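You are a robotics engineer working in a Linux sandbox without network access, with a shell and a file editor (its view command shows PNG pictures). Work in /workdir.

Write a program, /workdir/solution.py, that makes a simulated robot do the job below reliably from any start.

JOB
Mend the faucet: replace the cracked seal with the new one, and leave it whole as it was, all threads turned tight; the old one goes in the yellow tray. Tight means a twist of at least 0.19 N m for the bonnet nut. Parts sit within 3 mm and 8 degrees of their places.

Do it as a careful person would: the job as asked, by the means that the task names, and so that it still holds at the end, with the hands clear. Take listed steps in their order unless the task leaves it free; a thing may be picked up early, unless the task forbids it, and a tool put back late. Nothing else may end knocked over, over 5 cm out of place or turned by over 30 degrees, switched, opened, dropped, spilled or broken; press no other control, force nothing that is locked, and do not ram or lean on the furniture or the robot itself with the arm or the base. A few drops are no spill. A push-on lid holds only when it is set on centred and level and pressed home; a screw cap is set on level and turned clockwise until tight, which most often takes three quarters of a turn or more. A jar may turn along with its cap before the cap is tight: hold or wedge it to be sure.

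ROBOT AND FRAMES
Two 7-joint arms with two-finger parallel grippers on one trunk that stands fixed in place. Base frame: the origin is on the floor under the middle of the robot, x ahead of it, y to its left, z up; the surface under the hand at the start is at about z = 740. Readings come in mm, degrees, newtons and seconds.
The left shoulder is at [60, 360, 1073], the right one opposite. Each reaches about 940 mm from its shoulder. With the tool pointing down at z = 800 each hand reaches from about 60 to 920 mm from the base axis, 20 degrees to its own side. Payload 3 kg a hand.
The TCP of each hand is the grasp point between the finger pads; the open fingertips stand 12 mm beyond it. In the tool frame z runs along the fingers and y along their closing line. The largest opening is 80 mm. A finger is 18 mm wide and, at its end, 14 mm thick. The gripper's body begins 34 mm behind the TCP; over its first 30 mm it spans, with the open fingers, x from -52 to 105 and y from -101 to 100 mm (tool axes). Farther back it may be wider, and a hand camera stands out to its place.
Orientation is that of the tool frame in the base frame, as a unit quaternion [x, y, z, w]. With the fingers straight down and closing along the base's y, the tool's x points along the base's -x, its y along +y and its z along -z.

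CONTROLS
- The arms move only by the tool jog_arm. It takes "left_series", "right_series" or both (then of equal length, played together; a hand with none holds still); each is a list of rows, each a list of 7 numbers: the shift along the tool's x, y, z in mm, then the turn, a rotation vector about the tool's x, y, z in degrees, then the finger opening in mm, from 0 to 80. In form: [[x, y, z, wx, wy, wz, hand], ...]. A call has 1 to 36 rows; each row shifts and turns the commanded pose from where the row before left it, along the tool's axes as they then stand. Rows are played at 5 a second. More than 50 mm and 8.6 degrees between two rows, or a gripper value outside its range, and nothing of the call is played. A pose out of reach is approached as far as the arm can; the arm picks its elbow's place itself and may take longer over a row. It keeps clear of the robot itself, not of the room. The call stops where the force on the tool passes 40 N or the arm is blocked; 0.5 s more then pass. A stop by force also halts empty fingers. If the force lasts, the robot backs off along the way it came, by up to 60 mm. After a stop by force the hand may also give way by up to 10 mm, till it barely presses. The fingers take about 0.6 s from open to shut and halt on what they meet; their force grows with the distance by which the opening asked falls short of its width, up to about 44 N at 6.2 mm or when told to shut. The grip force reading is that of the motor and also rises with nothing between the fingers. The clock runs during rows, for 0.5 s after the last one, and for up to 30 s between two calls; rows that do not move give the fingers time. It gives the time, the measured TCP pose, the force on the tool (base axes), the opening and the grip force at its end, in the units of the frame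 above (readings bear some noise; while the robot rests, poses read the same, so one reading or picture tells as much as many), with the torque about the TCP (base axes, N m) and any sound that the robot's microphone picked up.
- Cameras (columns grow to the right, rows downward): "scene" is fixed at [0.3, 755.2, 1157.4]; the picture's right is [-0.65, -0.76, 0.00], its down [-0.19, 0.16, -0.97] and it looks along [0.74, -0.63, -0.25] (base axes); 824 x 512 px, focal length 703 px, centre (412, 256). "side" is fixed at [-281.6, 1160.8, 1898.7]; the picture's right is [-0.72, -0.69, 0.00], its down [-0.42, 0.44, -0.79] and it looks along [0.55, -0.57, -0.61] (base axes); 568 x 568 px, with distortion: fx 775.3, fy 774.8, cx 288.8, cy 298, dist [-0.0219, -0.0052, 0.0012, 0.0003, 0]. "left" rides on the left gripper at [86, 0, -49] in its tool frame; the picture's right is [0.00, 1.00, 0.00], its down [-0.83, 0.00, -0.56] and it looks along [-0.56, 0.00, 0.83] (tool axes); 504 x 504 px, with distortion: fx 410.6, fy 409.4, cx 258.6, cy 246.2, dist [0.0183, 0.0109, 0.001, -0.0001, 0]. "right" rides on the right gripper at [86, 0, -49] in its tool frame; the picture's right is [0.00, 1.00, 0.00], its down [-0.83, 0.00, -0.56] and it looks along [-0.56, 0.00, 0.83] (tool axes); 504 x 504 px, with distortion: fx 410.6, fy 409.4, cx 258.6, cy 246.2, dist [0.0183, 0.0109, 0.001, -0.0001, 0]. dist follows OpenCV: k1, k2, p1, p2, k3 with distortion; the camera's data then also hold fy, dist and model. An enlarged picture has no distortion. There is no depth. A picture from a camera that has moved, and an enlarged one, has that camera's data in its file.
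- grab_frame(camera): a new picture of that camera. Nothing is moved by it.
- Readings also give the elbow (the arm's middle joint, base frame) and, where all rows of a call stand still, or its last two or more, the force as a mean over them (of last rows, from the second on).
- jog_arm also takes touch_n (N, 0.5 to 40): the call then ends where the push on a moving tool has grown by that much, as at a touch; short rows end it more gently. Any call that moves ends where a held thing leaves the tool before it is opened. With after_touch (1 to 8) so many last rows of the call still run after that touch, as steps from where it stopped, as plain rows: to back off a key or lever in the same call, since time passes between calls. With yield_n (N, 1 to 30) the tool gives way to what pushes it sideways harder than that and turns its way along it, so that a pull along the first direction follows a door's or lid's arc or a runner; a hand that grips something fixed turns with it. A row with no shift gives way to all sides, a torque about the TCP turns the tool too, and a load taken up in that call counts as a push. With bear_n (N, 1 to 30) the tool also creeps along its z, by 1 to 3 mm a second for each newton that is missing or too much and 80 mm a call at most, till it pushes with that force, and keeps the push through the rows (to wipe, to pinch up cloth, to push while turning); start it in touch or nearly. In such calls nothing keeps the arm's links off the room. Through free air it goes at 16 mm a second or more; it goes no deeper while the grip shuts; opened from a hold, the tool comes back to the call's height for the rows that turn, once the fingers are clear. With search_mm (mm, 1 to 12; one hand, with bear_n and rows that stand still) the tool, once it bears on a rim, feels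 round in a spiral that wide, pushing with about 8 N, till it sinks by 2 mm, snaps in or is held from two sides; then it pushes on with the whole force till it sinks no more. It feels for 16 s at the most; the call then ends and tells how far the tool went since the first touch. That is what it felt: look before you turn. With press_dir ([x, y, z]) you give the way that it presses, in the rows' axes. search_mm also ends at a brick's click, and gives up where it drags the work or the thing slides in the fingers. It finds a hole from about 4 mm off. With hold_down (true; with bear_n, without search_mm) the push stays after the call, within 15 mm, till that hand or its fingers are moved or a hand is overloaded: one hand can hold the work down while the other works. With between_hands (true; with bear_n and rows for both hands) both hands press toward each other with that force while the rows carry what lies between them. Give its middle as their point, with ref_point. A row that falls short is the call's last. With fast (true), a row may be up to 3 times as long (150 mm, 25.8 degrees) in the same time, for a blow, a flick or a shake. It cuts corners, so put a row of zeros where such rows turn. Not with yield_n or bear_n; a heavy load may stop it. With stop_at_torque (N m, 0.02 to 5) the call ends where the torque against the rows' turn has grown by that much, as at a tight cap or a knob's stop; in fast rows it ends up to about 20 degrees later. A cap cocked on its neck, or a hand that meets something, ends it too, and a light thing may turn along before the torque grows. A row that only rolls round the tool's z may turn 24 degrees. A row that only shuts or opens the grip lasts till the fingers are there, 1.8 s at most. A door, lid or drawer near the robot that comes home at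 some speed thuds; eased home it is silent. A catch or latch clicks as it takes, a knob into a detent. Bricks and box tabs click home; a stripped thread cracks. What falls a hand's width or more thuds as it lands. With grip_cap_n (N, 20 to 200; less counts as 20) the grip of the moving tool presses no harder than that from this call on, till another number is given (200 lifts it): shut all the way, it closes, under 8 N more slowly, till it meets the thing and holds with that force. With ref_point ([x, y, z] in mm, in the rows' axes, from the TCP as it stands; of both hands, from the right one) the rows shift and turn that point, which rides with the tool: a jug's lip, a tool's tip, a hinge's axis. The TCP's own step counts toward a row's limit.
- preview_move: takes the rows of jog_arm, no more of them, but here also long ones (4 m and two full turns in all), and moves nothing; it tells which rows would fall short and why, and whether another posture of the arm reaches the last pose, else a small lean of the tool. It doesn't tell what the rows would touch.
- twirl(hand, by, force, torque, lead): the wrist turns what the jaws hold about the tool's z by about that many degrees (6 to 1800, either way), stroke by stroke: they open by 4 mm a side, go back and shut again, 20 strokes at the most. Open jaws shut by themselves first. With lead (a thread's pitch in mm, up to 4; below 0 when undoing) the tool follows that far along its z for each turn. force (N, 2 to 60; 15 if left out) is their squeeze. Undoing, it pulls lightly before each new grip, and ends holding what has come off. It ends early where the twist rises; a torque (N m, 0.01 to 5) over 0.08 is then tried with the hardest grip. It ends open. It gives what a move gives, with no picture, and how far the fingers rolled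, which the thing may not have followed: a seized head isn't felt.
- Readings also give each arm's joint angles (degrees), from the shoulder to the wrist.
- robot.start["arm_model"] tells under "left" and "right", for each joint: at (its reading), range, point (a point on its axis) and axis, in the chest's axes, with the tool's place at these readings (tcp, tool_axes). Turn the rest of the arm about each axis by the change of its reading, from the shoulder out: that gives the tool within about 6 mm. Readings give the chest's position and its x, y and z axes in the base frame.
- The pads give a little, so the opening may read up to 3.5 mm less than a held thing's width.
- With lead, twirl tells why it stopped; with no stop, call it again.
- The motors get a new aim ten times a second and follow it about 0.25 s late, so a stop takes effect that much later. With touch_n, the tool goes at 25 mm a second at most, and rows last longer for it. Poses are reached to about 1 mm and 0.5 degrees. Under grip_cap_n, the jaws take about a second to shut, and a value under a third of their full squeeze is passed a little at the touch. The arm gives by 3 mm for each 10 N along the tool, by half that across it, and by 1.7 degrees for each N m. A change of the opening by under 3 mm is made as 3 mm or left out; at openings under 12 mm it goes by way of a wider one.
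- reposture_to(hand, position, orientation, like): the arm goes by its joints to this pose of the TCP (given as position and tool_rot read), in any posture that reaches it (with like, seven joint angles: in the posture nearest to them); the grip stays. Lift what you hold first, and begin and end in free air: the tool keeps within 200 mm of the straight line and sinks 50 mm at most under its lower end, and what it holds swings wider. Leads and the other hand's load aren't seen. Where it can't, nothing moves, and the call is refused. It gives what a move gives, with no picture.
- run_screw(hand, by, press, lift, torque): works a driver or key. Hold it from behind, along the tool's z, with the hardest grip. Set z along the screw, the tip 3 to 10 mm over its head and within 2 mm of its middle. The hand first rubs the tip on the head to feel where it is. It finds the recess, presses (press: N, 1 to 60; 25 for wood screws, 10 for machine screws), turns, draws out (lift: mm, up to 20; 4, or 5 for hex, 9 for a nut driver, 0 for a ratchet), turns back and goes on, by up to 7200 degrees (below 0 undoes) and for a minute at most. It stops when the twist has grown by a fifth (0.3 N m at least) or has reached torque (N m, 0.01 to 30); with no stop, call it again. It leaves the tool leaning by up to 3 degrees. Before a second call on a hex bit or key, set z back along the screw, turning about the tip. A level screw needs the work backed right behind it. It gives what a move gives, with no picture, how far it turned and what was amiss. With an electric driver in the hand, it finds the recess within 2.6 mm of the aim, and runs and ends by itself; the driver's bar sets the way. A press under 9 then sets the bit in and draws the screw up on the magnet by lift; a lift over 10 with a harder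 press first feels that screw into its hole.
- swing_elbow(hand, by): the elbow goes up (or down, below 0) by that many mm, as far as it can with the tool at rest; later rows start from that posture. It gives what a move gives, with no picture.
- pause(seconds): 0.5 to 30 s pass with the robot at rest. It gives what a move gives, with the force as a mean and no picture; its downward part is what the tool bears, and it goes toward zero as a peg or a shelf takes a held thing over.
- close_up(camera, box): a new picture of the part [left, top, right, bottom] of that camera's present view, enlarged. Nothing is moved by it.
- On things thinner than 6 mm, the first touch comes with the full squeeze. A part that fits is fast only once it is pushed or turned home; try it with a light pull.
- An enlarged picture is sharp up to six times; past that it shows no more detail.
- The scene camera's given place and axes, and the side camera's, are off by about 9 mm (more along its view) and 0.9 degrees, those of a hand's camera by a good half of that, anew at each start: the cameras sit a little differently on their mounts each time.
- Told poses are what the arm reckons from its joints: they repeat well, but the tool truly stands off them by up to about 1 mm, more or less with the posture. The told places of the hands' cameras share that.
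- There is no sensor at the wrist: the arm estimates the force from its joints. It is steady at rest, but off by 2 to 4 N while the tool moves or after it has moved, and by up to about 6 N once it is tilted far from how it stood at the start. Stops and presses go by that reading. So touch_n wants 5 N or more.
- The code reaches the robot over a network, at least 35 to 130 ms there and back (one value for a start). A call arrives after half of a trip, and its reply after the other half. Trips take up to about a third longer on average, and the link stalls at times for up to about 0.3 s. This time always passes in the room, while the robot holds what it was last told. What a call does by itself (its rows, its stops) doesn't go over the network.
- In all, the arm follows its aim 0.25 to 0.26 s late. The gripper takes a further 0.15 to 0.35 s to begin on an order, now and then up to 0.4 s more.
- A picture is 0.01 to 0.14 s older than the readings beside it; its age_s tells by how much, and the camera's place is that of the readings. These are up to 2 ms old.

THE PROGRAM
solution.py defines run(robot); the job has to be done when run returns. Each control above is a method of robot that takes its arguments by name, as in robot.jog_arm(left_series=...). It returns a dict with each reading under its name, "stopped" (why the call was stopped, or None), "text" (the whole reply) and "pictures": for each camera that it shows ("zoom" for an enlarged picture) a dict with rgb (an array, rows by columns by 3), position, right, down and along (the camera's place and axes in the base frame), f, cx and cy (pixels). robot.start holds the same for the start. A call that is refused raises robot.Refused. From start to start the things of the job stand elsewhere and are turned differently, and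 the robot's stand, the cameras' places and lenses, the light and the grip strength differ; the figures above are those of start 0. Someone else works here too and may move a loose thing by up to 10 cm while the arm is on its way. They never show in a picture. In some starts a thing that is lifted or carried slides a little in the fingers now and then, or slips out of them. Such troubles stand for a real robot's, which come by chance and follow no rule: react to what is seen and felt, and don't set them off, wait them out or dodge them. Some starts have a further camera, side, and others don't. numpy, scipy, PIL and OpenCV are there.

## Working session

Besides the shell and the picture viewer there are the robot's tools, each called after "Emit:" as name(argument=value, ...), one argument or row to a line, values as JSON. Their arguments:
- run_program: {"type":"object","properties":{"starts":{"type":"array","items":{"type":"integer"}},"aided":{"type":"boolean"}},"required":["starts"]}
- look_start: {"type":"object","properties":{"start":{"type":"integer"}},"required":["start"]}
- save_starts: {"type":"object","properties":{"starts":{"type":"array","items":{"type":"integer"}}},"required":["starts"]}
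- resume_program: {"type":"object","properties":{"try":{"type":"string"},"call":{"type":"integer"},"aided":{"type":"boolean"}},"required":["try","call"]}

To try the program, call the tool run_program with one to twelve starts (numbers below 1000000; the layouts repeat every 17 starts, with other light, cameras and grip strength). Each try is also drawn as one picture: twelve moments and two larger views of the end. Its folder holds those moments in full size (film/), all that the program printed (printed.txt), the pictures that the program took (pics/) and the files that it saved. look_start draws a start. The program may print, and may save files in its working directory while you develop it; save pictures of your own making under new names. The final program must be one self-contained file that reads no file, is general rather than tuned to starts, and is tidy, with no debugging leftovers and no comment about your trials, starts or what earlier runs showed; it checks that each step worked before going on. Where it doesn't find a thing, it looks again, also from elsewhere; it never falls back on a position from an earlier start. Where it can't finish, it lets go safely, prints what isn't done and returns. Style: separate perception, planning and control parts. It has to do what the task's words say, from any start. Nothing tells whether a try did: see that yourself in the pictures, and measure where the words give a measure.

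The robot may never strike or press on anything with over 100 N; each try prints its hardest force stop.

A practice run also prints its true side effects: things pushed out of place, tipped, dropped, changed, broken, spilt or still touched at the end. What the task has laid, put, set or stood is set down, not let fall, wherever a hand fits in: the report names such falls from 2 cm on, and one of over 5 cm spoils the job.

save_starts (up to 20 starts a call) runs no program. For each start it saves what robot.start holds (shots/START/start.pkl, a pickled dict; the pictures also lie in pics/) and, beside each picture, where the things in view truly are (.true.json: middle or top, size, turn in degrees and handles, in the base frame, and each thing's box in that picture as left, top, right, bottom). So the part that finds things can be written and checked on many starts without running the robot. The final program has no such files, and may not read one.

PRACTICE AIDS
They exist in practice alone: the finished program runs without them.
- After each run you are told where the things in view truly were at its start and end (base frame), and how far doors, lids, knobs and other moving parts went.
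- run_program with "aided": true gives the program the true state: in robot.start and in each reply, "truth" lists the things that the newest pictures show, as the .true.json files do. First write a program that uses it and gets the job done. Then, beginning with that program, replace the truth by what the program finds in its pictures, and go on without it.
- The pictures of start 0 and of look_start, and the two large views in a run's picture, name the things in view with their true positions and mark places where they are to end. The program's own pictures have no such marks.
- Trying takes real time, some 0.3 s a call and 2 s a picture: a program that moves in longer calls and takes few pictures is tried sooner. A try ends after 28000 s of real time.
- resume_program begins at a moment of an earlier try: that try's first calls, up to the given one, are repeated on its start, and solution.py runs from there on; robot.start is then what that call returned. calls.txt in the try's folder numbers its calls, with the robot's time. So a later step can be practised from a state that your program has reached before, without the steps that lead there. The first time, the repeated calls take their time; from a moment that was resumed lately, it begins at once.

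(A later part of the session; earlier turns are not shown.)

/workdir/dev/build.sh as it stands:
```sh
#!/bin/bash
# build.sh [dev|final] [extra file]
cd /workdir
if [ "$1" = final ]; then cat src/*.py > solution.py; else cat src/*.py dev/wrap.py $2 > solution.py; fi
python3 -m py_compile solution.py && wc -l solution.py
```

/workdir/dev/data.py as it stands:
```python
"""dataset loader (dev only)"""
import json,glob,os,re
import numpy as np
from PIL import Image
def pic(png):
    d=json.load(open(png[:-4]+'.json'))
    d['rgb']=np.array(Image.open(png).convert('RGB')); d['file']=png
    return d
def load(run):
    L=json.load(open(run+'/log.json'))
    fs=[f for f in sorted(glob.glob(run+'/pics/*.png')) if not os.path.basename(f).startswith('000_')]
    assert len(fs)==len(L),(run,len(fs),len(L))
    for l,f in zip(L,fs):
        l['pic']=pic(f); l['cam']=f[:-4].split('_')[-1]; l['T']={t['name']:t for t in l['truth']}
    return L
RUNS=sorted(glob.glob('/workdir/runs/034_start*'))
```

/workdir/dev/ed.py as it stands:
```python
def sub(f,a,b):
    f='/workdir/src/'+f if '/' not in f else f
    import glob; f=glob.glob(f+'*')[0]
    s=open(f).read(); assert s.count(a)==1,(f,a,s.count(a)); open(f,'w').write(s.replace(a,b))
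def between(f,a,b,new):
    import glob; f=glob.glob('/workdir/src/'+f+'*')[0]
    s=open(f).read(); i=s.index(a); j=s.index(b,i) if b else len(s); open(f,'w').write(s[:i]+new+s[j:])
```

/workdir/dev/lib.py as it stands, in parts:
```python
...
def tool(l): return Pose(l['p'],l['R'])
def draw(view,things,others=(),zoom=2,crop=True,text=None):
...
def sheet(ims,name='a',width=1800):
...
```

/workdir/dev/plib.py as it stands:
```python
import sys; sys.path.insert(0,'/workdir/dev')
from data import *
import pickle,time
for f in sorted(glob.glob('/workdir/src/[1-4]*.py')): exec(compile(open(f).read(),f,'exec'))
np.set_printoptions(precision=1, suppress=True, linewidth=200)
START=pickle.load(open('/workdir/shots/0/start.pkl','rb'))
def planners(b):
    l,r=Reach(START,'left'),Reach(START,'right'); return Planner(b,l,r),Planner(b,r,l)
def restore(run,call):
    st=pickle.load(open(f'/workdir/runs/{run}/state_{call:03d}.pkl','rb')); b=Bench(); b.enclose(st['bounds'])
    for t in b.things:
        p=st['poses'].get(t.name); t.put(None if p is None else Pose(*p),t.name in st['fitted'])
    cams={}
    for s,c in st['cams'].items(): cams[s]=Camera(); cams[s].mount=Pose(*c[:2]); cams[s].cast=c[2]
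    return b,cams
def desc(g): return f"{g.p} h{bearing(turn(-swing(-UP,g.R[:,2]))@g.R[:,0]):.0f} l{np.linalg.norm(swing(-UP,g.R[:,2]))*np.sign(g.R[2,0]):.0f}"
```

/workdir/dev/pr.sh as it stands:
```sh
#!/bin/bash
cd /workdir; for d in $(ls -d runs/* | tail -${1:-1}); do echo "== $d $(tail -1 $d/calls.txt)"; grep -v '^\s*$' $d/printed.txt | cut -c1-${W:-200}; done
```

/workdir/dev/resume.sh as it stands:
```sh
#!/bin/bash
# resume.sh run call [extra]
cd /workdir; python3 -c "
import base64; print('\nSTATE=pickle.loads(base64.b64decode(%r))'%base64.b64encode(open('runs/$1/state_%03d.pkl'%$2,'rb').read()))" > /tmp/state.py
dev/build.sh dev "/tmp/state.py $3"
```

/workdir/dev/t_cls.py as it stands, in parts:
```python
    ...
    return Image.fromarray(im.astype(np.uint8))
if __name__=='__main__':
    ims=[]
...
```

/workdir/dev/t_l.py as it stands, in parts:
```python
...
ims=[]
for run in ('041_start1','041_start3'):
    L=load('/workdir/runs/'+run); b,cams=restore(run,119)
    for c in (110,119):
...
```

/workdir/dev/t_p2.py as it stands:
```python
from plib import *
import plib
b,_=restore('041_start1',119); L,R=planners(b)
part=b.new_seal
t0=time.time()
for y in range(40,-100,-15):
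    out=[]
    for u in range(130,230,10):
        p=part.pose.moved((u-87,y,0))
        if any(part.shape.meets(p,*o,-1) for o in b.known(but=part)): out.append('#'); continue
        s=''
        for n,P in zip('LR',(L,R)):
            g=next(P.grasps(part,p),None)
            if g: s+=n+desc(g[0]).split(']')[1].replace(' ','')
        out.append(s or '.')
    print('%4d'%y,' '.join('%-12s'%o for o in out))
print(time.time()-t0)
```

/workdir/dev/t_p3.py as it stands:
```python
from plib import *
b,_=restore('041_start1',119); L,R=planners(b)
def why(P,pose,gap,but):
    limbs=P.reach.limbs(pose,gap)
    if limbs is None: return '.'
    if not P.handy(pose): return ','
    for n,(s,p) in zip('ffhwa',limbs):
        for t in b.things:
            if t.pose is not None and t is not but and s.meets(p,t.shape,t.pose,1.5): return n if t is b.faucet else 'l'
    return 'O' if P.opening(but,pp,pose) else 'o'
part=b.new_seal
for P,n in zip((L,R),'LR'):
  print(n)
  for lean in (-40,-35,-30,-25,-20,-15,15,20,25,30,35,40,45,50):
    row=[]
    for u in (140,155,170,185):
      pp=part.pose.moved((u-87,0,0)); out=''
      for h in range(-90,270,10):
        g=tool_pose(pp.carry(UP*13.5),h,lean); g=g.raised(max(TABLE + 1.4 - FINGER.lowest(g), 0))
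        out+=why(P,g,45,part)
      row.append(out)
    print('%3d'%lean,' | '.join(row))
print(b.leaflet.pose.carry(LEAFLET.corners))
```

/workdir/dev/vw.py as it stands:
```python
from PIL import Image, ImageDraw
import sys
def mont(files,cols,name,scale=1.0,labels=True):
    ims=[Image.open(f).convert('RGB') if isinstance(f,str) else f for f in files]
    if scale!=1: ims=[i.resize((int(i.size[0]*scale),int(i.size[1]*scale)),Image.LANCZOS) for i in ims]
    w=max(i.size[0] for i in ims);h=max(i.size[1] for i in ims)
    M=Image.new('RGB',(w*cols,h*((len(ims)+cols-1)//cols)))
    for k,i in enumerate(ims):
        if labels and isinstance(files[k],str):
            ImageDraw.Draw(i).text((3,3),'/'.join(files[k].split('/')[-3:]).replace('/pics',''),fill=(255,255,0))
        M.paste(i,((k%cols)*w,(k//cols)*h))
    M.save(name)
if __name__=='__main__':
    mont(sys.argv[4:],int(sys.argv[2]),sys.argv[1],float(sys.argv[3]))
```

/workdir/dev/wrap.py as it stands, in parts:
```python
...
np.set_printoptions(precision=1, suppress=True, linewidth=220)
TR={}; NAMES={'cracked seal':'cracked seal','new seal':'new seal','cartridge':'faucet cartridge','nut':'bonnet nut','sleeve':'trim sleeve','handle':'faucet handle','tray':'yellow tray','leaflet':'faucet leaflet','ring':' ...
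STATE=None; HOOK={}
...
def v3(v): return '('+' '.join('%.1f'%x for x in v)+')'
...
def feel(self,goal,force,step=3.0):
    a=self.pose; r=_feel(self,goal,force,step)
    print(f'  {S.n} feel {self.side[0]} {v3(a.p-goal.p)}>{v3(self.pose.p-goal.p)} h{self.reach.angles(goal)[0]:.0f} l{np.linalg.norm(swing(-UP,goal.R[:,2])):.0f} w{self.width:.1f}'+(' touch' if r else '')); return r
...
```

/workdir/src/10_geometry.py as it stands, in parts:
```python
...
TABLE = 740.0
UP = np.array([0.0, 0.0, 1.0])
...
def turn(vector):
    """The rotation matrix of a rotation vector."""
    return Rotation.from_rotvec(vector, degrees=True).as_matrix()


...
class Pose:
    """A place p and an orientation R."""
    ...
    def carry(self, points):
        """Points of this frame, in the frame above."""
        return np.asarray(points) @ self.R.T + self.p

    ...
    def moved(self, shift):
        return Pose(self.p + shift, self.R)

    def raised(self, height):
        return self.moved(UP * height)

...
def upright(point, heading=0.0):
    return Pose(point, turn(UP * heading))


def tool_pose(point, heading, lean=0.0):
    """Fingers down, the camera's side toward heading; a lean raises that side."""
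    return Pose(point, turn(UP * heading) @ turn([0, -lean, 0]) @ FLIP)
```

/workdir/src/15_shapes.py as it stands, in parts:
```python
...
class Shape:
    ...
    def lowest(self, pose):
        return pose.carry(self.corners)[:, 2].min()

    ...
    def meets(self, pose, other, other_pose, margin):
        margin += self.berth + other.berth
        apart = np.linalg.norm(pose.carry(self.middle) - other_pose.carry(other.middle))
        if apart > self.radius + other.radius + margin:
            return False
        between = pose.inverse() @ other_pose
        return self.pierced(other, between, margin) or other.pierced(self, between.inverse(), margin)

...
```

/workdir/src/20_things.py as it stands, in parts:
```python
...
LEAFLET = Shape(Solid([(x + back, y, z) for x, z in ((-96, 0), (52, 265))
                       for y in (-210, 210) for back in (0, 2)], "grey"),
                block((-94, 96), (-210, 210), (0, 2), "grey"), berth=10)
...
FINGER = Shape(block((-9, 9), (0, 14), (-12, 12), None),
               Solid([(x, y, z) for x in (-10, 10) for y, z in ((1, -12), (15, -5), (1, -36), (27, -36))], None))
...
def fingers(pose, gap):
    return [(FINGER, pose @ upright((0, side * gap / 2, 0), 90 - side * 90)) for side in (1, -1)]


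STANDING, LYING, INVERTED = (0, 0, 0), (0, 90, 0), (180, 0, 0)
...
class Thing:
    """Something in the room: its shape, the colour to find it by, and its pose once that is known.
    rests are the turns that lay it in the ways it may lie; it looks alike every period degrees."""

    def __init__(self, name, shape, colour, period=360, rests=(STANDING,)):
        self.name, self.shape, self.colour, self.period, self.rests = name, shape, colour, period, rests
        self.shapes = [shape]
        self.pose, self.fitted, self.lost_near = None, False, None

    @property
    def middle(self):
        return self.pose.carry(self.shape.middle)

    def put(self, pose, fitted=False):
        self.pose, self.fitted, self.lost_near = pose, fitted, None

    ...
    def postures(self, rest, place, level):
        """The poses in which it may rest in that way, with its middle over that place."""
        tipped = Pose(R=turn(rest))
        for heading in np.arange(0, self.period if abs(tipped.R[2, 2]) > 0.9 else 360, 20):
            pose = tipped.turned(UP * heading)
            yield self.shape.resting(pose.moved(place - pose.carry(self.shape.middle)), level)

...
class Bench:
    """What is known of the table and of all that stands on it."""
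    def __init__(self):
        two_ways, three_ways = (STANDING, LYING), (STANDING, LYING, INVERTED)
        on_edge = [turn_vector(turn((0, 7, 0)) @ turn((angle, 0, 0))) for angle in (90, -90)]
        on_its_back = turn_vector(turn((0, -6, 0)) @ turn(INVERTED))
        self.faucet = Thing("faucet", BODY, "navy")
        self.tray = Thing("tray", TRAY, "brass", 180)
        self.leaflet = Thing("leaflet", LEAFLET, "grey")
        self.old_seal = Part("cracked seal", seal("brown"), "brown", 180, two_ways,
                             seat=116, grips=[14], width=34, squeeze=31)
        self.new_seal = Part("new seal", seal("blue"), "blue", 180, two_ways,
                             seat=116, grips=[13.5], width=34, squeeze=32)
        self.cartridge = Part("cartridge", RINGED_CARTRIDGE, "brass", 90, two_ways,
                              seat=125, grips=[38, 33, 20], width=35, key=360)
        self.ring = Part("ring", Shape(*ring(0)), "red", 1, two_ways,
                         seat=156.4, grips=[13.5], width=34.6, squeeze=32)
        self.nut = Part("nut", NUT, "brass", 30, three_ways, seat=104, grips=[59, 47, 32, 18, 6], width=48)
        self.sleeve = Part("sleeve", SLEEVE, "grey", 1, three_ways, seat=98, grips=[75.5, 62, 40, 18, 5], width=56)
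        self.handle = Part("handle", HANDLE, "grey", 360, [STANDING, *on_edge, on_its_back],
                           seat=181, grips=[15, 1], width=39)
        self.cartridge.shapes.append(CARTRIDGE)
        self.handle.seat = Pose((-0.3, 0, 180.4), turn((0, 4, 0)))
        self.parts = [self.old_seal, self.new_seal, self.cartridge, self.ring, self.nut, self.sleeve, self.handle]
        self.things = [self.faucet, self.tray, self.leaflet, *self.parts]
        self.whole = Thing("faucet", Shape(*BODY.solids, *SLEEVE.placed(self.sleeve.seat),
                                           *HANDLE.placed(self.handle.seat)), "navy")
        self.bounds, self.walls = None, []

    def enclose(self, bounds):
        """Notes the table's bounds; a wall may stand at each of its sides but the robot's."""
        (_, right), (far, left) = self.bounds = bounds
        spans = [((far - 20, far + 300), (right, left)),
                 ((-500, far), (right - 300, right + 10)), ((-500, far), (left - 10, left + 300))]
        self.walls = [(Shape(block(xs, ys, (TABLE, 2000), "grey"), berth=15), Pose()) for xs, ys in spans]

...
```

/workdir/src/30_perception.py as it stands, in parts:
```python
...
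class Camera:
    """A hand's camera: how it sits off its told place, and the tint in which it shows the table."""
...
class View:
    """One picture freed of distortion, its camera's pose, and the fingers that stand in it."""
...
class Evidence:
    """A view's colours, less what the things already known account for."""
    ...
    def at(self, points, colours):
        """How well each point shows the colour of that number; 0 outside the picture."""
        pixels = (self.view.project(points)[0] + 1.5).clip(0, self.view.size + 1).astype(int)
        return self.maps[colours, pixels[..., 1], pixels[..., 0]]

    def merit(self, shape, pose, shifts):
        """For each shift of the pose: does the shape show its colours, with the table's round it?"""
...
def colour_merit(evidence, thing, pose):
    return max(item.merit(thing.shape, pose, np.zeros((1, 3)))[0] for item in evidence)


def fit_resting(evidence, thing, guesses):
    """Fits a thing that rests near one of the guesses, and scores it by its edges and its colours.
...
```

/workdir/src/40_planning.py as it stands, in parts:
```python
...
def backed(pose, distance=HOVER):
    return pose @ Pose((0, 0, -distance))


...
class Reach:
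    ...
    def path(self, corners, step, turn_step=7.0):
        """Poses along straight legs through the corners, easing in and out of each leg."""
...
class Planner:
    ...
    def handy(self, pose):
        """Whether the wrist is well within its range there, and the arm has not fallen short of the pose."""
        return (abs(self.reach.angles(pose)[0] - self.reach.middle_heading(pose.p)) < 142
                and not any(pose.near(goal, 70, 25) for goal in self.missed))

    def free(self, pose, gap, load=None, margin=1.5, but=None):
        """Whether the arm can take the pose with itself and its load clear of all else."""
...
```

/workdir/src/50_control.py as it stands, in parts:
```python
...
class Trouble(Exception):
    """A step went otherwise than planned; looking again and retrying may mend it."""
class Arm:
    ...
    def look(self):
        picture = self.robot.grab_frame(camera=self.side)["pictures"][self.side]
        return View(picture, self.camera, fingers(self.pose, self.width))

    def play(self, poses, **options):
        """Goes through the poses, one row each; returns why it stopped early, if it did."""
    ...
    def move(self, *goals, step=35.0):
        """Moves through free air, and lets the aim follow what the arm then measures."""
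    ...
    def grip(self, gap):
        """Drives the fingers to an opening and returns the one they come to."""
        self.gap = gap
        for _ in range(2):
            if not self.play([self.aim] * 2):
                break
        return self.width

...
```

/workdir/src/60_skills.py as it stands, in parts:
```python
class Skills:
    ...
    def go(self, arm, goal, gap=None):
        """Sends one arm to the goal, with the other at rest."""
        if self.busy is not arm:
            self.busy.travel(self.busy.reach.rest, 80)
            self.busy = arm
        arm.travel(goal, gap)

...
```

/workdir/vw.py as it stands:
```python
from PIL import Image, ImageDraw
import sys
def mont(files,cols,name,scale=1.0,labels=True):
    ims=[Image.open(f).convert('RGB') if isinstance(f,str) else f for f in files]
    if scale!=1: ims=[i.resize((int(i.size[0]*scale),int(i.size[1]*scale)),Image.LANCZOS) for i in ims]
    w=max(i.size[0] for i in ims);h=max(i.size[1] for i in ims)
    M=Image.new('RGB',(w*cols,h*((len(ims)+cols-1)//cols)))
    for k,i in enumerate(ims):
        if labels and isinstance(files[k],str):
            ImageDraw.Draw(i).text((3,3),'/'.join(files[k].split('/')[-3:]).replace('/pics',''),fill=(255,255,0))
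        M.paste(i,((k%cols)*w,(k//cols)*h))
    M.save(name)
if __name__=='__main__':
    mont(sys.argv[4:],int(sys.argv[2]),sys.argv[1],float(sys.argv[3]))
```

View /workdir/v/a.png

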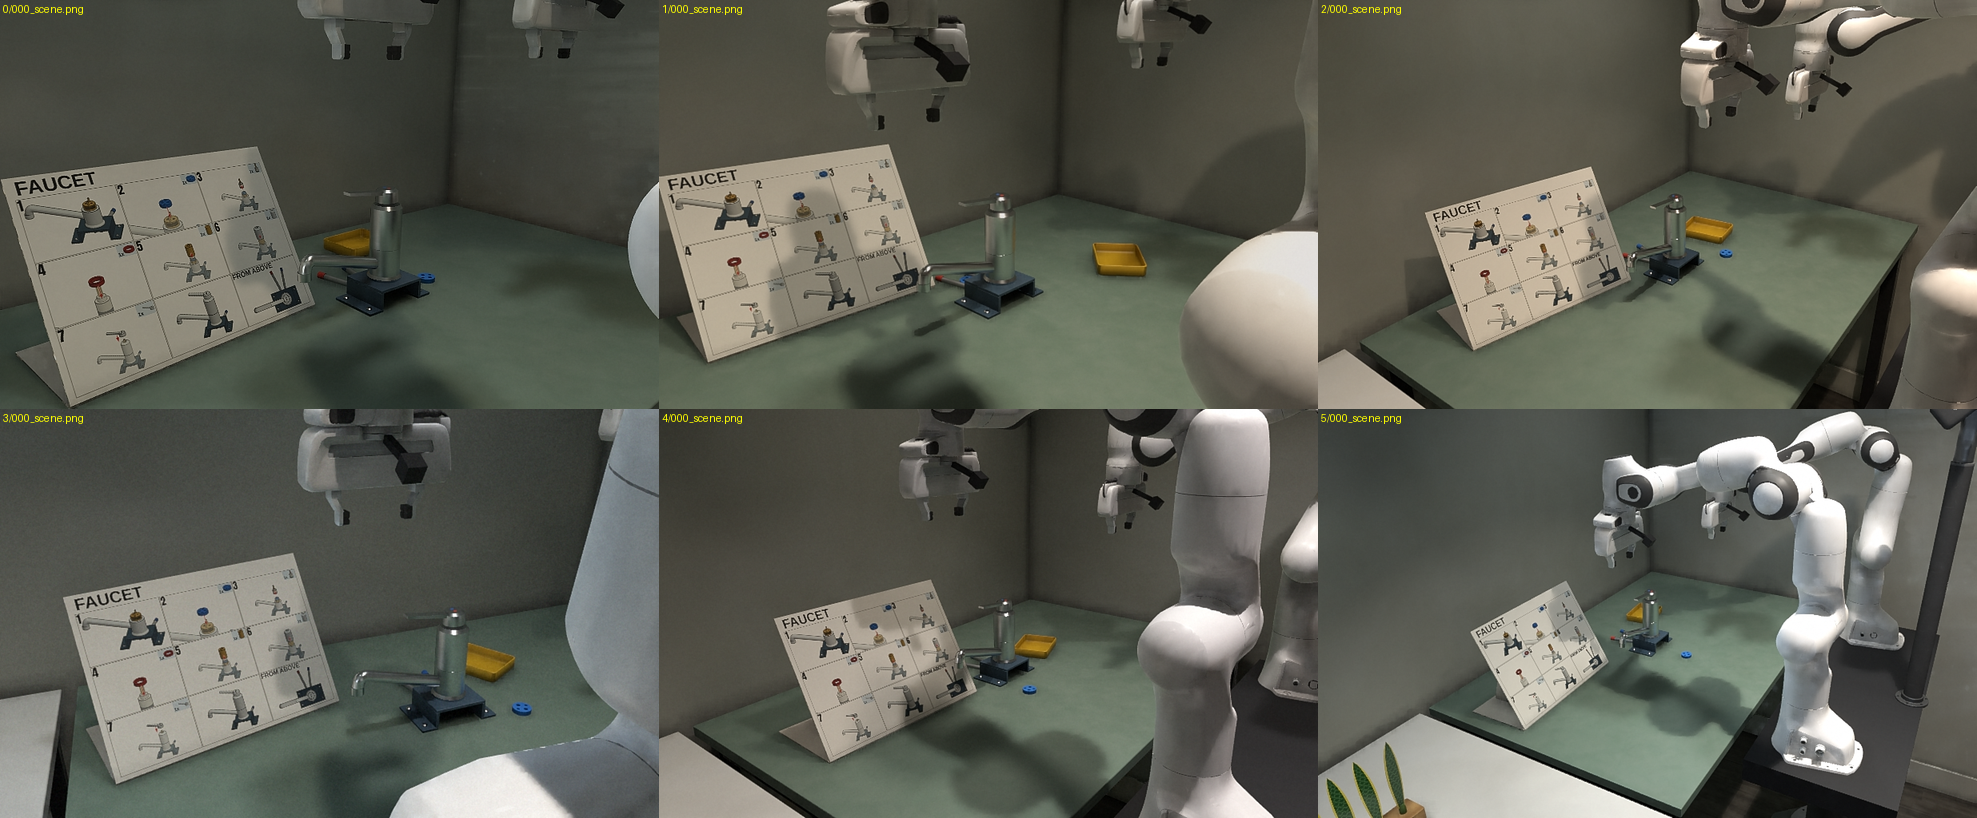

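```bash
cd /workdir/dev && cat > t_leaf3.py <<'EOF'
from lib import *
import pickle
def survey(r,call=25):
    L=load(r); st=pickle.load(open(f'{r}/state_{call:03d}.pkl','rb')); b=Bench(); b.enclose(st['bounds']); cams={}
    for t in b.things:
        p=st['poses'].get(t.name); t.put(None if p is None else Pose(*p),t.name in st['fitted'])
    for s,c in st['cams'].items(): cams[s]=Camera(); cams[s].mount=Pose(*c[:2]); cams[s].cast=c[2]
    T={}
    for l in L: T.update(l['T'])
    return b,[View(l['pic'],cams[l['cam']],fingers(tool(l),l['gap'])) for l in L[:3]],T
if __name__=='__main__':
  ims=[]
  for r in ('041_start1','041_start3'):
    b,vs,T=survey('/workdir/runs/'+r)
    t=T['faucet leaflet']; true=upright([*t['centre'][:2],740],t['yaw']+90)
    known=b.known(but=b.leaflet); ev=[Evidence(v,known) for v in vs]
    for g in (true,b.leaflet.pose):
        p,s=fit_resting(ev,b.leaflet,[g]); print(r,p.p,p.heading,p.tilt,s,colour_merit(ev,b.leaflet,p),[e.merit(LEAFLET,p,np.zeros((1,3))) for e in ev],true.p,true.heading)
        ims+=[draw(v,[(LEAFLET,p)],known,zoom=0.9,crop=False) for v in vs[1:]]
  sheet(ims,width=1830)
EOF
python3 t_leaf3.py
```

```text
041_start1 [909.78 277.26 740.4 ] -4.536021480087806 0.10723221991298584 0.3328792815618845 0.3854909748854758 [array([0.01]), array([0.39]), array([0.33])] [906. 277. 740.] -5.0
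041_start1 [910.56 284.31 739.9 ] 176.86767570861224 2.2453624211874086 0.27537830642978467 0.4776657776420594 [array([0.02]), array([0.48]), array([0.47])] [906. 277. 740.] -5.0
041_start3 [817.33 472.13 740.65] 14.74249946830095 0.030146612462552368 0.3633939125889334 0.4521723030109751 [array([0.]), array([0.45]), array([0.2])] [816. 470. 740.] 15.000000000000002
041_start3 [816.04 472.6  740.29] -165.27536631194454 1.3556392563692405 0.32562239756148675 0.5819337142325449 [array([0.]), array([0.58]), array([0.25])] [816. 470. 740.] 15.000000000000002
```

View /workdir/v/a.png

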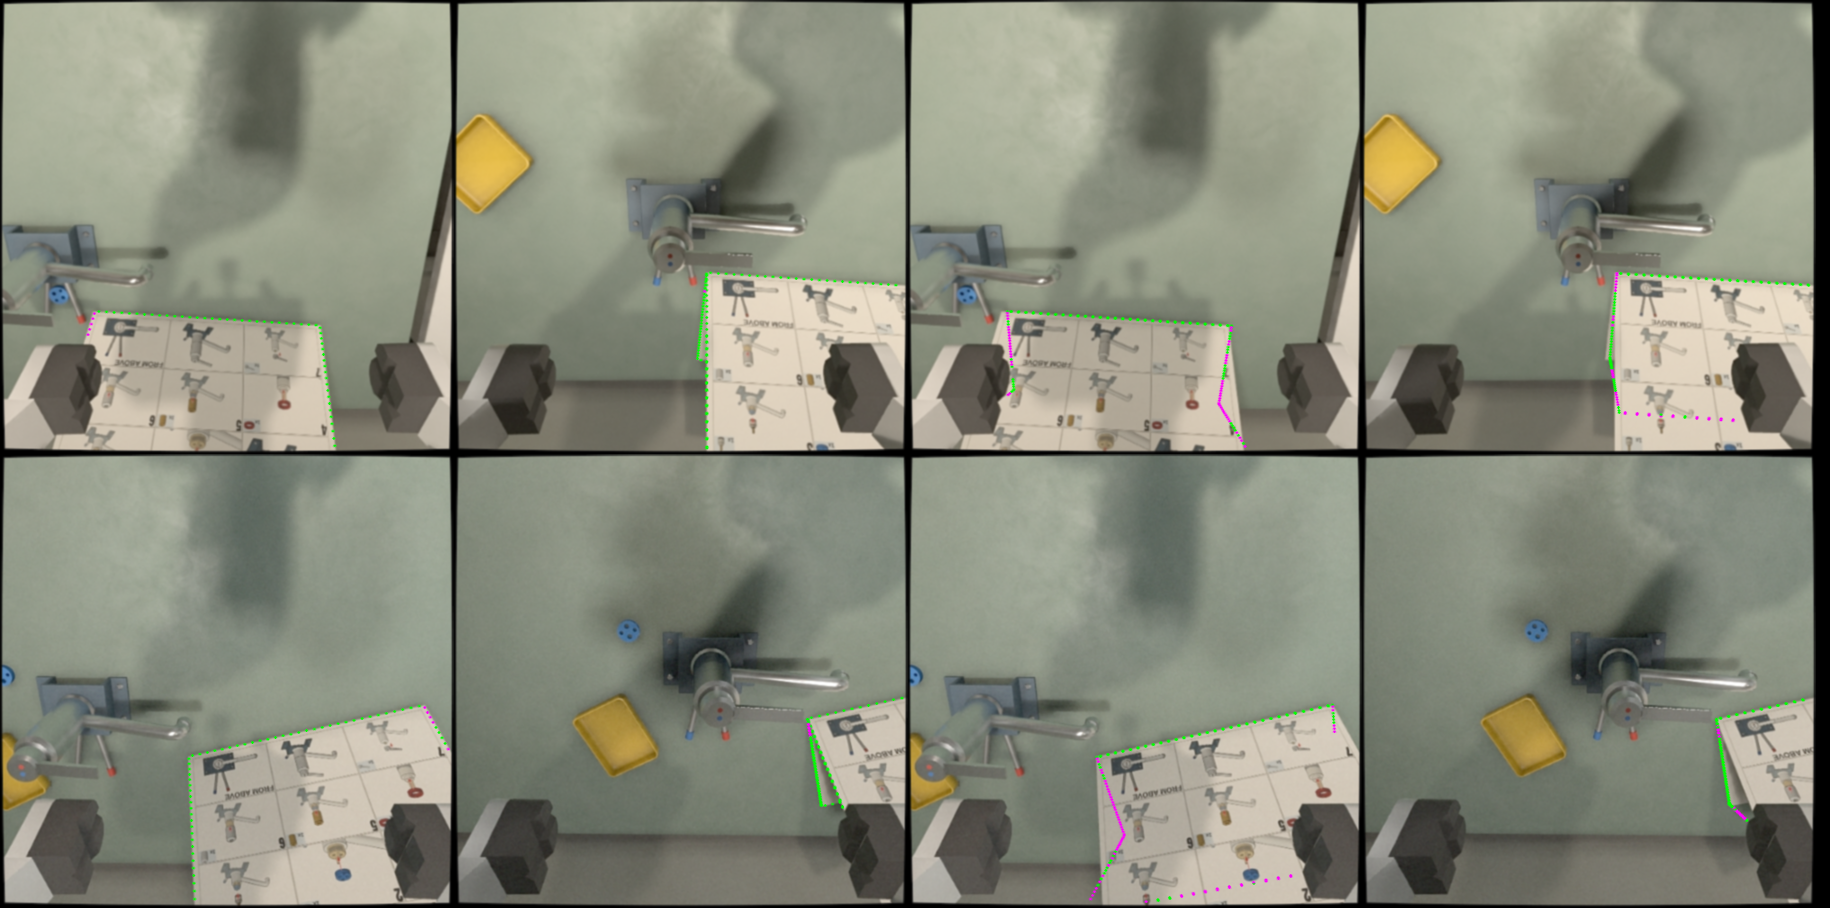

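```bash
cd /workdir/dev && python3 - <<'EOF'
from ed import *
sub('20','''    rests are the turns that lay it in the ways it may lie; it looks alike every period degrees."""

    def __init__(self, name, shape, colour, period=360, rests=(STANDING,)):
        self.name, self.shape, self.colour, self.period, self.rests = name, shape, colour, period, rests
        self.shapes = [shape]
''','''    rests are the turns that lay it in the ways it may lie; it looks alike every period degrees, and
    spread is the range of headings that it may stand at."""

    def __init__(self, name, shape, colour, period=360, rests=(STANDING,), spread=360):
        self.name, self.shape, self.colour, self.period, self.rests = name, shape, colour, period, rests
        self.shapes, self.spread = [shape], min(spread, period)
''')
sub('20','''        for heading in np.arange(0, self.period if abs(tipped.R[2, 2]) > 0.9 else 360, 20):
''','''        spread = self.spread if abs(tipped.R[2, 2]) > 0.9 else 360
        for heading in np.arange(0, spread, 20) - spread // 2:
''')
sub('20','''Thing("leaflet", LEAFLET, "grey")''','''Thing("leaflet", LEAFLET, "grey", spread=160)''')
EOF
sed -i 's/^part=b.new_seal/b.leaflet.pose=upright((909.8,277.3,740),-4.6); part=b.new_seal/' t_p2.py t_p3.py; python3 t_p2.py; python3 t_p3.py
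```

```text
  40 #            #            #            #            #            #            #            #            #            #           
  25 #            #            #            #            .            .            .            #            #            #           
  10 #            #            .            .            .            .            .            .            .            .           
  -5 .            .            .            .            .            .            .            .            .            .           
 -20 #            #            #            .            .            .            .            .            .            .           
 -35 #            #            #            Rh-135l-20   .            .            .            .            .            .           
 -50 #            #            #            .            Rh-150l-20   .            .            .            .            .           
 -65 Rh-105l-20   Rh-105l-20   Rh-15l35     Rh0l35       Rh-150l-20   .            .            .            .            .           
 -80 Rh15l20      Rh0l20       Rh15l35      Rh15l20      Rh0l35       Rh-150l-20   .            .            .            .           
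 -95 Rh105l20     Rh15l20      Rh15l20      Rh15l20      Rh15l20      Rh15l20      Rh15l20      Rh0l45       .            .           
9.202575445175171
L
-40 .................................... | .................................... | .................................... | ....................................
-35 .................................... | .................................... | .................................... | ....................................
-30 .................................... | .................................... | .................................... | ....................................
-25 ...................hfflllffffff..... | ....................ffflllllff...... | ......................ffflll........ | ....................................
-20 ...................hfflllffffff..... | .....................fflllllf....... | .................................... | ....................................
-15 .....................flllfffff...... | .................................... | .................................... | ....................................
 15 ...,,,ffffff........................ | .................................... | .................................... | ....................................
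 20 .,,,,,fffffff....................... | ...,,,ffflf......................... | .................................... | ....................................
 25 .,,,,,fffffff....................... | ..,,,,ffflff........................ | ....,,flll.......................... | ....................................
 30 .,,,,,fffffff....................... | ..,,,,ffflff........................ | ...,,,fllll......................... | .....,lll...........................
 35 .,,,,,ffffffff...................... | .,,,,,ffflfff....................... | ...,,,flllll........................ | ....,,llll..........................
 40 ,,,,,,ffffffff...................... | .,,,,,fffffff....................... | ..,,,,flllll........................ | ...,,,lllll.........................
 45 ,,,,,,ffffffff...................... | .,,,,,fffffff....................... | ..,,,,flllll........................ | ...,,,lllll.........................
 50 ,,,,,,f..fffff...................... | .,,,,,f..ffff....................... | ..,,,,ff..lf........................ | ...,,,hh...h........................
R
-40 .................................... | .................................... | .................................... | ....................................
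-35 .................................... | .................................... | .................................... | ....................................
-30 .................................... | .................................... | .................................... | ....................................
-25 ..........................fffffffff. | ............................fffff... | .................................... | ....................................
-20 ...........................fffffff.. | .................................... | .................................... | ....................................
-15 .................................... | .................................... | .................................... | ....................................
 15 .................................... | .................................... | .................................... | ....................................
 20 .........ffff,,,.................... | .................................... | .................................... | ....................................
 25 ........fffff,,,,................... | ..........fff,,..................... | .................................... | ....................................
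 30 .......ffffff,,,,................... | ........flfff,,,.................... | ...........lf....................... | ....................................
 35 .......ffffff,,,,,.................. | ........flfff,,,,................... | .........lllf,,..................... | ....................................
 40 ......fffffff,,,,,.................. | .......ffffff,,,,................... | .........lllf,,,.................... | ....................................
 45 ......fffffff,,,,,.................. | .......ffffff,,,,................... | ........llllf,,,.................... | ..........lll,......................
 50 ......ffff..f,,,,,.................. | .......ff...f,,,,................... | ........l...f,,,.................... | ...........hh,......................
[[ 797.3   75.7  740. ]
 [ 799.3   75.5  740. ]
 [ 831.   494.3  740. ]
 [ 832.9  494.2  740. ]
 [ 944.8   63.8 1005. ]
 [ 946.8   63.6 1005. ]
 [ 978.5  482.5 1005. ]
 [ 980.5  482.3 1005. ]
 [ 799.3   75.5  740. ]
 [ 799.3   75.5  742. ]
 [ 832.9  494.2  740. ]
 [ 832.9  494.2  742. ]
 [ 988.6   60.3  740. ]
 [ 988.6   60.3  742. ]
 [1022.3  478.9  740. ]
 [1022.3  478.9  742. ]]
```

```bash
cd /workdir/dev && cat > t_p4.py <<'EOF'
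from plib import *
b,_=restore('041_start1',119); L,R=planners(b)
b.leaflet.pose=upright((909.8,277.3,740),-4.6); part=b.new_seal; part.pose=upright((757,18.3,740),62)
def why(P,pose,gap,but):
    limbs=P.reach.limbs(pose,gap)
    if limbs is None: return '.'
    if not P.handy(pose): return ','
    for back in (0,20,45):
      for n,(s,p) in zip('ffhwa',P.reach.limbs(backed(pose,back),gap) or []):
        for t in b.things:
            if t.pose is not None and t is not but and s.meets(p,t.shape,t.pose,1.5): return (n if t is b.faucet else 'l') if back==0 else 'b'
    return 'O'
for P,n in zip((L,R),'LR'):
  for h0 in (90,270):
   print(n,h0)
   for lean in (-45,-35,-28,-20,-12,0,12,20,28,35,45):
    row=[]
    for u in (105,110,115,120,125,130,135,140):
      pp=part.pose.moved((u-87,0,0)); out=''
      for h in range(h0-30,h0+31,5):
        g=tool_pose(pp.carry(UP*13.5),h,lean); g=g.raised(max(TABLE + 1.4 - FINGER.lowest(g), 0))
        out+=why(P,g,41,part)
      row.append(out)
    if set(''.join(row))-set('.,'): print('%3d'%lean,' | '.join(row))
EOF
python3 t_p4.py
```

```text
L 90
-28 ..fffhfffffff | ...fhhffffffl | ....hhhffflll | ....hhhffflll | .....hhffffll | ......hhfffll | ......hhffffl | .......hhfffl
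-20 ..fffhhffffff | ...fhhhffffff | ....hhhfffflf | .....hhfffffl | .....hhhffffl | ......hhfffff | .......hfffff | ........hffff
-12 ..fffhhffffff | ...ffhhffffff | ....hhhhfffff | ......hhfffff | .......hhffff | .........ffff | ...........ff | .............
  0 fffffhhhfffff | ............. | ............. | ............. | ............. | ............. | ............. | .............
 12 f............ | ............. | ............. | ............. | ............. | ............. | ............. | .............
 20 f............ | ............. | ............. | ............. | ............. | ............. | ............. | .............
L 270
-20 f............ | ............. | ............. | ............. | ............. | ............. | ............. | .............
-12 f............ | ............. | ............. | ............. | ............. | ............. | ............. | .............
  0 fff,,,,,,,,,, | ............. | ............. | ............. | ............. | ............. | ............. | .............
 12 ..f,,,,,,,,,, | ...,,,,,,,,,, | ....,,,,,,,,, | ......,,,,,,, | .......,,,,,, | .........,,,, | ...........,, | .............
 20 ..f,,,,,,,,,, | ...,,,,,,,,,, | ....,,,,,,,,, | .....,,,,,,,, | .....,,,,,,,, | ......,,,,,,, | .......,,,,,, | ........,,,,,
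 28 ..f,,,,,,,,,, | ...,,,,,,,,,, | ....,,,,,,,,, | ....,,,,,,,,, | .....,,,,,,,, | ......,,,,,,, | ......,,,,,,, | .......,,,,,,
R 90
R 270
-28 fffffffhf.... | fffffffh..... | ffffffhh..... | ffffffh...... | ffffff....... | fffffh....... | fffff........ | ffff.........
-20 ffffffhh..... | ffffffhh..... | ffffffh...... | fffffh....... | fffff........ | ffff......... | ff........... | f............
-12 ffffffh...... | fffff........ | ffff......... | ff........... | ............. | ............. | ............. | .............
```

```bash
cd /workdir && cat > dev/x_drag.py <<'EOF'

def probe(job):
    b=job.bench; arm=job.left; F=b.faucet.pose; seal=b.new_seal
    b.leaflet.pose=upright((909.8,277.3,740),-4.6)
    def where():
        arm.look(); print('   TRUE',TR['new seal']['centre'],TR['new seal']['yaw'],TR['new seal']['tilt'],'tcp',v3(arm.pose.p),'F',S.last['left_ft_force'])
    goal=tool_pose((759,19,762),0,0)
    job.go(arm,goal.raised(40),0); arm.grip(0); where()
    arm.move(goal.raised(6),step=8)
    arm.feel(goal.raised(-6),7,step=1.5); where()
    a=arm.aim
    for k,(dx,dz,lean) in enumerate(((12,-0.5,0),(24,0,8),(36,0.5,16))):
        arm.play(arm.reach.path([arm.aim,tool_pose(a.p+(dx,0,dz),0,lean)],2,2)); where()
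    arm.move(arm.aim.raised(40)); where()
    raise Trouble('probe over')
def once(job):
    try: probe(job)
    except Trouble as t: print(t)
    raise SystemExit
HOOK['put_on new seal']=probe
EOF
dev/resume.sh 041_start1 119 dev/x_drag.py
```

```text
1647 solution.py
```

Emit:
resume_program(
  try="041_start1",
  call=119,
  aided=true,
)

```text
start 1: the program ran to its end; ended at 426 s after 15 calls; force stops 0; side effects: none; picture: runs/043_start1/film.png
truly, at the start (base frame, mm): new seal middle [757.0, 20.0, 745.0], turned 62.0 degrees; faucet handle middle [670.0, 57.0, 936.0], turned -90.0 degrees; trim sleeve middle [670.0, 20.0, 879.0], turned -90.0 degrees; scrap top [599.0, -276.0, 744.0], turned 130.0 degrees; yellow tray middle [599.0, -276.0, 752.0], turned 130.0 degrees; faucet leaflet middle [906.0, 277.0, 873.0], turned -95.0 degrees
truly, at the end (base frame, mm): new seal middle [758.0, 20.0, 745.0], turned 62.0 degrees; faucet cartridge middle [420.0, 181.0, 774.0], turned -90.0 degrees; pressure ring middle [420.0, 181.0, 775.0], turned -90.0 degrees; faucet handle middle [510.0, 61.0, 757.0], turned -90.0 degrees; bonnet nut middle [480.0, -120.0, 773.0], turned 26.0 degrees; trim sleeve middle [541.0, 241.0, 780.0], turned -90.0 degrees; cracked seal middle [581.0, -251.0, 748.0], turned 162.0 degrees; scrap top [597.0, -273.0, 744.0], turned 130.0 degrees
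```

```bash
cd /workdir && dev/pr.sh; python3 vw.py v/a.png 3 1.1 $(ls runs/043_start1/pics/*left.png | tail -6)
```

```text
== runs/043_start1 134 425.9 s jog_arm
STEP put_on new seal c0 t396 cpu1
   TRUE [757.0, 20.0, 745.0] 62.0 0 tcp (757.6 19.3 800.7) F [-0.3, 0.4, -0.4]
  5 feel l (-0.7 0.7 11.9)>(-0.2 0.6 6.4) h0 l0 w0.0 touch
   TRUE [757.0, 20.0, 745.0] 62.0 0 tcp (758.8 19.6 762.4) F [-0.4, -0.7, -0.8]
   TRUE [758.0, 20.0, 745.0] 62.0 0 tcp (770.3 19.0 762.5) F [-4.2, -1.1, 2.8]
   TRUE [758.0, 20.0, 745.0] 62.0 1 tcp (782.7 19.8 761.8) F [0.4, -0.7, -1.5]
   TRUE [758.0, 20.0, 745.0] 62.0 1 tcp (794.9 19.7 763.1) F [-0.1, -1.0, -1.6]
   TRUE [758.0, 20.0, 745.0] 62.0 1 tcp (794.8 19.0 803.0) F [-0.9, -2.0, -1.7]
Stopped: probe over. Not done: put on the new seal, put on the cartridge, put on the ring, put on the nut, put on the sleeve, put on the handle, see that the cracked seal is still in the tray.
END calls 15 t426 cpu4 elbow-340.9
```

View /workdir/v/a.png

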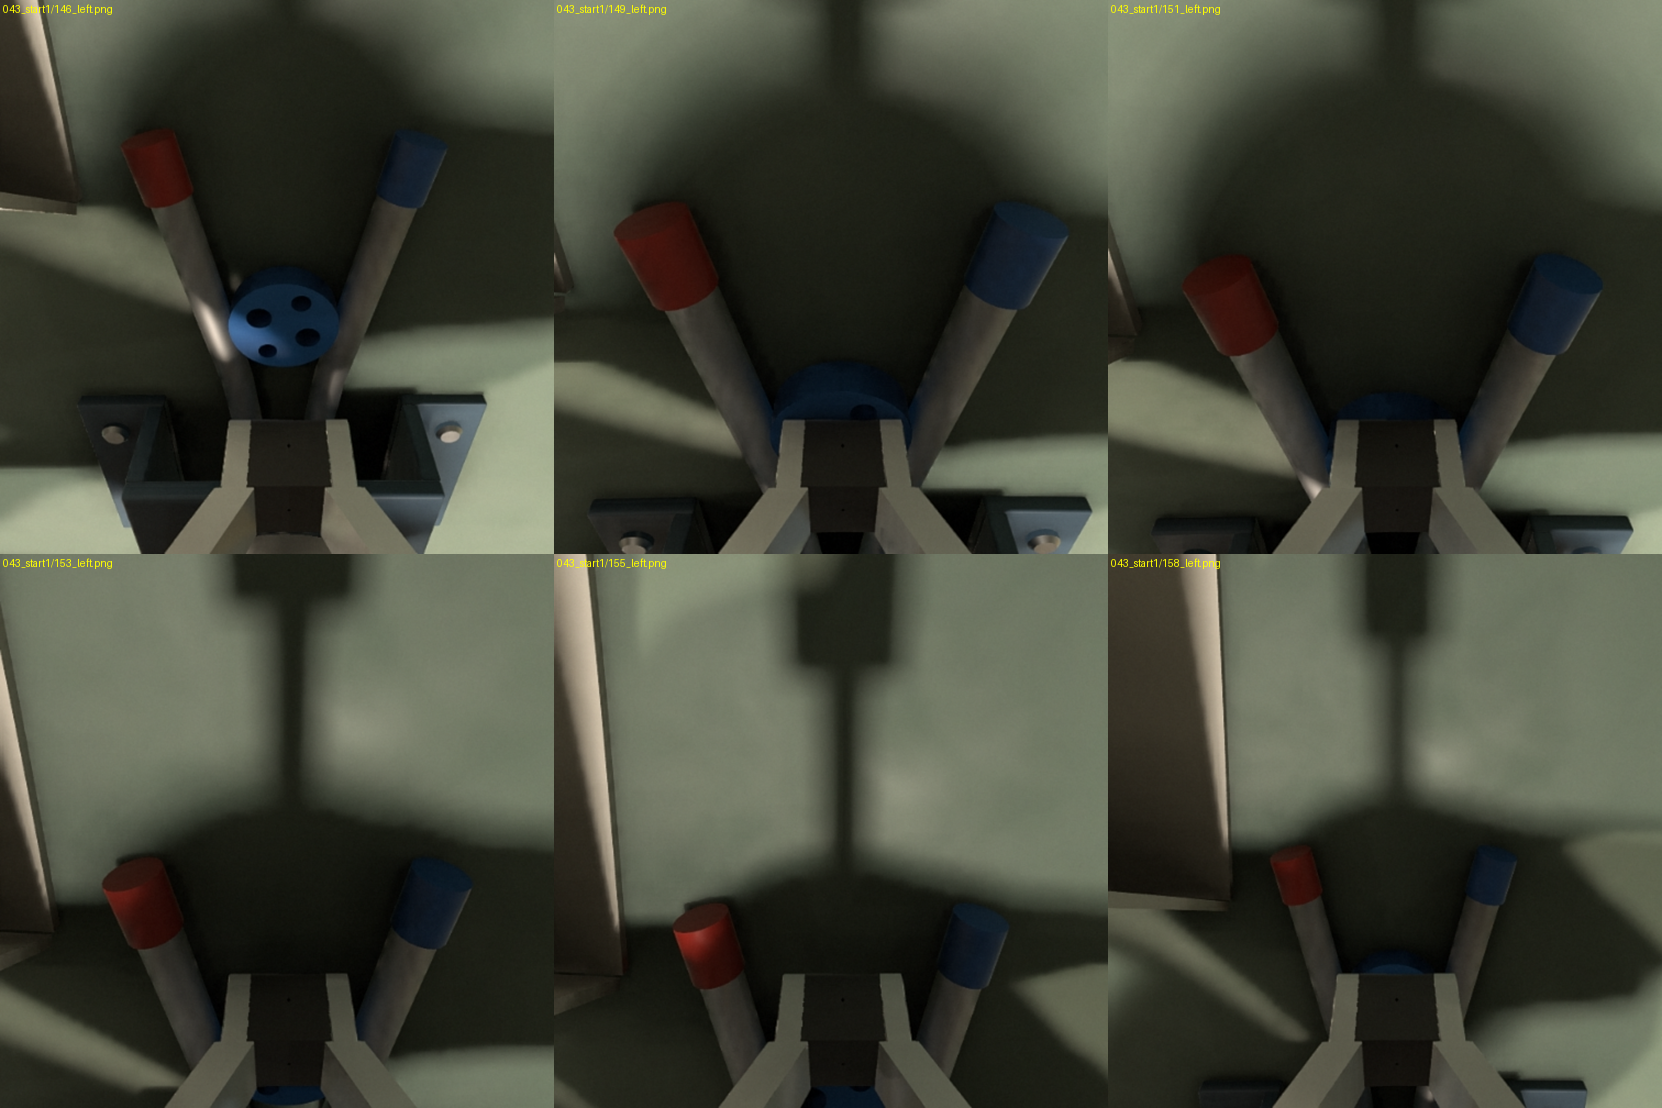

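```bash
cd /workdir && cat > dev/x_drag.py <<'EOF'

def probe(job):
    b=job.bench; arm=job.left; F=b.faucet.pose; seal=b.new_seal
    b.leaflet.pose=upright((909.8,277.3,740),-4.6)
    def where():
        arm.look(); print('   TRUE',TR['new seal']['centre'],TR['new seal']['yaw'],TR['new seal']['tilt'],TR['new seal']['foot_top_z'],'tcp',v3(arm.pose.p),'F',S.last['left_ft_force'])
    goal=tool_pose((757,19,762),0,0)
    job.go(arm,goal.raised(40),0); arm.grip(0); where()
    arm.move(goal.raised(6),step=8)
    arm.feel(goal.raised(-6),7,step=1.5); where()
    a=arm.aim
    for k,(dx,dz,lean) in enumerate(((0,-4,0),(8,-4,0),(16,-4,3),(26,-3.5,8),(36,-3,16))):
        arm.play(arm.reach.path([arm.aim,tool_pose(a.p+(dx,0,dz),0,lean)],2,2)); where()
    arm.move(arm.aim.raised(40)); where()
    raise Trouble('probe over')
HOOK['put_on new seal']=probe
EOF
dev/resume.sh 041_start1 119 dev/x_drag.py
```

```text
1643 solution.py
```

Emit:
resume_program(
  try="041_start1",
  call=119,
  aided=true,
)

```text
start 1: the program ran to its end; ended at 429 s after 19 calls; force stops 0; side effects: none; picture: runs/044_start1/film.png
truly, at the start (base frame, mm): new seal middle [757.0, 20.0, 745.0], turned 62.0 degrees; faucet handle middle [670.0, 57.0, 936.0], turned -90.0 degrees; trim sleeve middle [670.0, 20.0, 879.0], turned -90.0 degrees; scrap top [599.0, -276.0, 744.0], turned 130.0 degrees; yellow tray middle [599.0, -276.0, 752.0], turned 130.0 degrees; faucet leaflet middle [906.0, 277.0, 873.0], turned -95.0 degrees
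truly, at the end (base frame, mm): new seal middle [759.0, 20.0, 745.0], turned 62.0 degrees; faucet cartridge middle [420.0, 181.0, 774.0], turned -90.0 degrees; pressure ring middle [420.0, 181.0, 775.0], turned -90.0 degrees; faucet handle middle [510.0, 61.0, 757.0], turned -90.0 degrees; bonnet nut middle [480.0, -120.0, 773.0], turned 26.0 degrees; trim sleeve middle [541.0, 241.0, 780.0], turned -90.0 degrees; cracked seal middle [581.0, -251.0, 748.0], turned 162.0 degrees; scrap top [597.0, -273.0, 744.0], turned 130.0 degrees
```

```bash
cd /workdir && dev/pr.sh
```

```text
== runs/044_start1 138 428.9 s jog_arm
STEP put_on new seal c0 t396 cpu2
   TRUE [757.0, 20.0, 745.0] 62.0 0 [741.0, 750.0] tcp (755.7 19.4 800.6) F [0.2, 0.3, -0.2]
  5 feel l (-0.3 0.5 11.5)>(-0.3 0.0 6.6) h0 l0 w0.0 touch
   TRUE [757.0, 20.0, 745.0] 62.0 0 [741.0, 750.0] tcp (756.7 19.0 762.6) F [0.0, 0.6, -0.5]
   TRUE [758.0, 20.0, 745.0] 62.0 0 [741.0, 750.0] tcp (756.8 19.0 762.6) F [-2.0, 1.0, 6.6]
   TRUE [758.0, 20.0, 745.0] 62.0 0 [741.0, 750.0] tcp (762.7 18.1 762.5) F [-8.1, 2.5, 7.4]
   TRUE [759.0, 20.0, 745.0] 62.0 1 [740.0, 750.0] tcp (771.1 17.6 762.7) F [-9.3, 0.0, 7.8]
   TRUE [759.0, 20.0, 745.0] 62.0 3 [740.0, 751.0] tcp (781.4 18.0 762.6) F [-9.0, 1.5, 7.2]
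   TRUE [759.0, 20.0, 745.0] 62.0 3 [740.0, 751.0] tcp (792.7 19.5 759.7) F [-0.2, -1.2, -1.4]
   TRUE [759.0, 20.0, 745.0] 62.0 3 [740.0, 751.0] tcp (792.6 18.9 799.0) F [-0.5, 0.1, -2.3]
Stopped: probe over. Not done: put on the new seal, put on the cartridge, put on the ring, put on the nut, put on the sleeve, put on the handle, see that the cracked seal is still in the tray.
END calls 19 t429 cpu5 elbow-340.9
```

```bash
cd /workdir/dev && cat > t_p5.py <<'EOF'
from plib import *
import heapq
b,_=restore('041_start1',119); L,R=planners(b)
b.leaflet.pose=upright((909.8,277.3,740),-4.6); part=b.new_seal; part.pose=upright((757,18.3,740),62)
def tip(point,heading,lean,side):
    pose = tool_pose(point, heading, lean) @ Pose((0, -47 * side, -12))
    return pose.raised(TABLE + 1.6 - FINGER.lowest(pose))
def pushes(pose,way):
    ahead=turn(UP*way)[:,0]; out={}
    n=0
    while n<9 and not any(part.shape.meets(pose.moved(ahead*10*(n+1)),*o,-1) for o in b.known(but=part)): n+=1
    if n<2: return out
    for P,name in zip((L,R),'LR'):
      for spin,side,lean in product((0,180,90,-90),(1,-1,0),(0,10,-10,18,-18,26,-26,35,45)):
        gap=80*abs(side)
        half=9 if spin%180==0 else 7 if side else 14
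        f=tip(pose.p-ahead*(17+half+2.5),way+spin,lean,side)
        if not (P.handy(f) and P.free(f,gap,but=part) and P.free(backed(f),gap,but=part)): continue
        k=0
        while k<n and P.free(f.moved(ahead*(10*(k+1)+2.5)),gap,but=part): k+=1
        if k>=2: out[(name,spin,side,lean)]=k*10
    return out
for u,v in ((87,0),(110,0),(130,0),(145,0),(155,-3),(165,-10),(172,-20),(172,-35)):
    p=upright((669.8+u,18.3+v,740))
    for way in (0,-15,-30,-45,-60,-75,-90,-105,-120):
        t0=time.time(); o=pushes(p,way)
        if o: print((u,v),way,' '.join(f'{k[0]}{k[1]}/{k[2]}/l{k[3]}:{x}' for k,x in o.items()))
EOF
time python3 t_p5.py
```

```text
(87, 0) 0 L180/1/l0:20 R180/1/l0:40
(110, 0) 0 L0/-1/l10:30 R0/-1/l0:20 R0/-1/l10:40 R180/1/l0:20
(130, 0) 0 L0/-1/l18:30 L0/0/l10:20 R0/-1/l10:20 R0/-1/l18:30
(172, -20) -45 R-90/0/l-26:40
real	0m7.815s
user	0m7.832s
sys	0m0.140s
```

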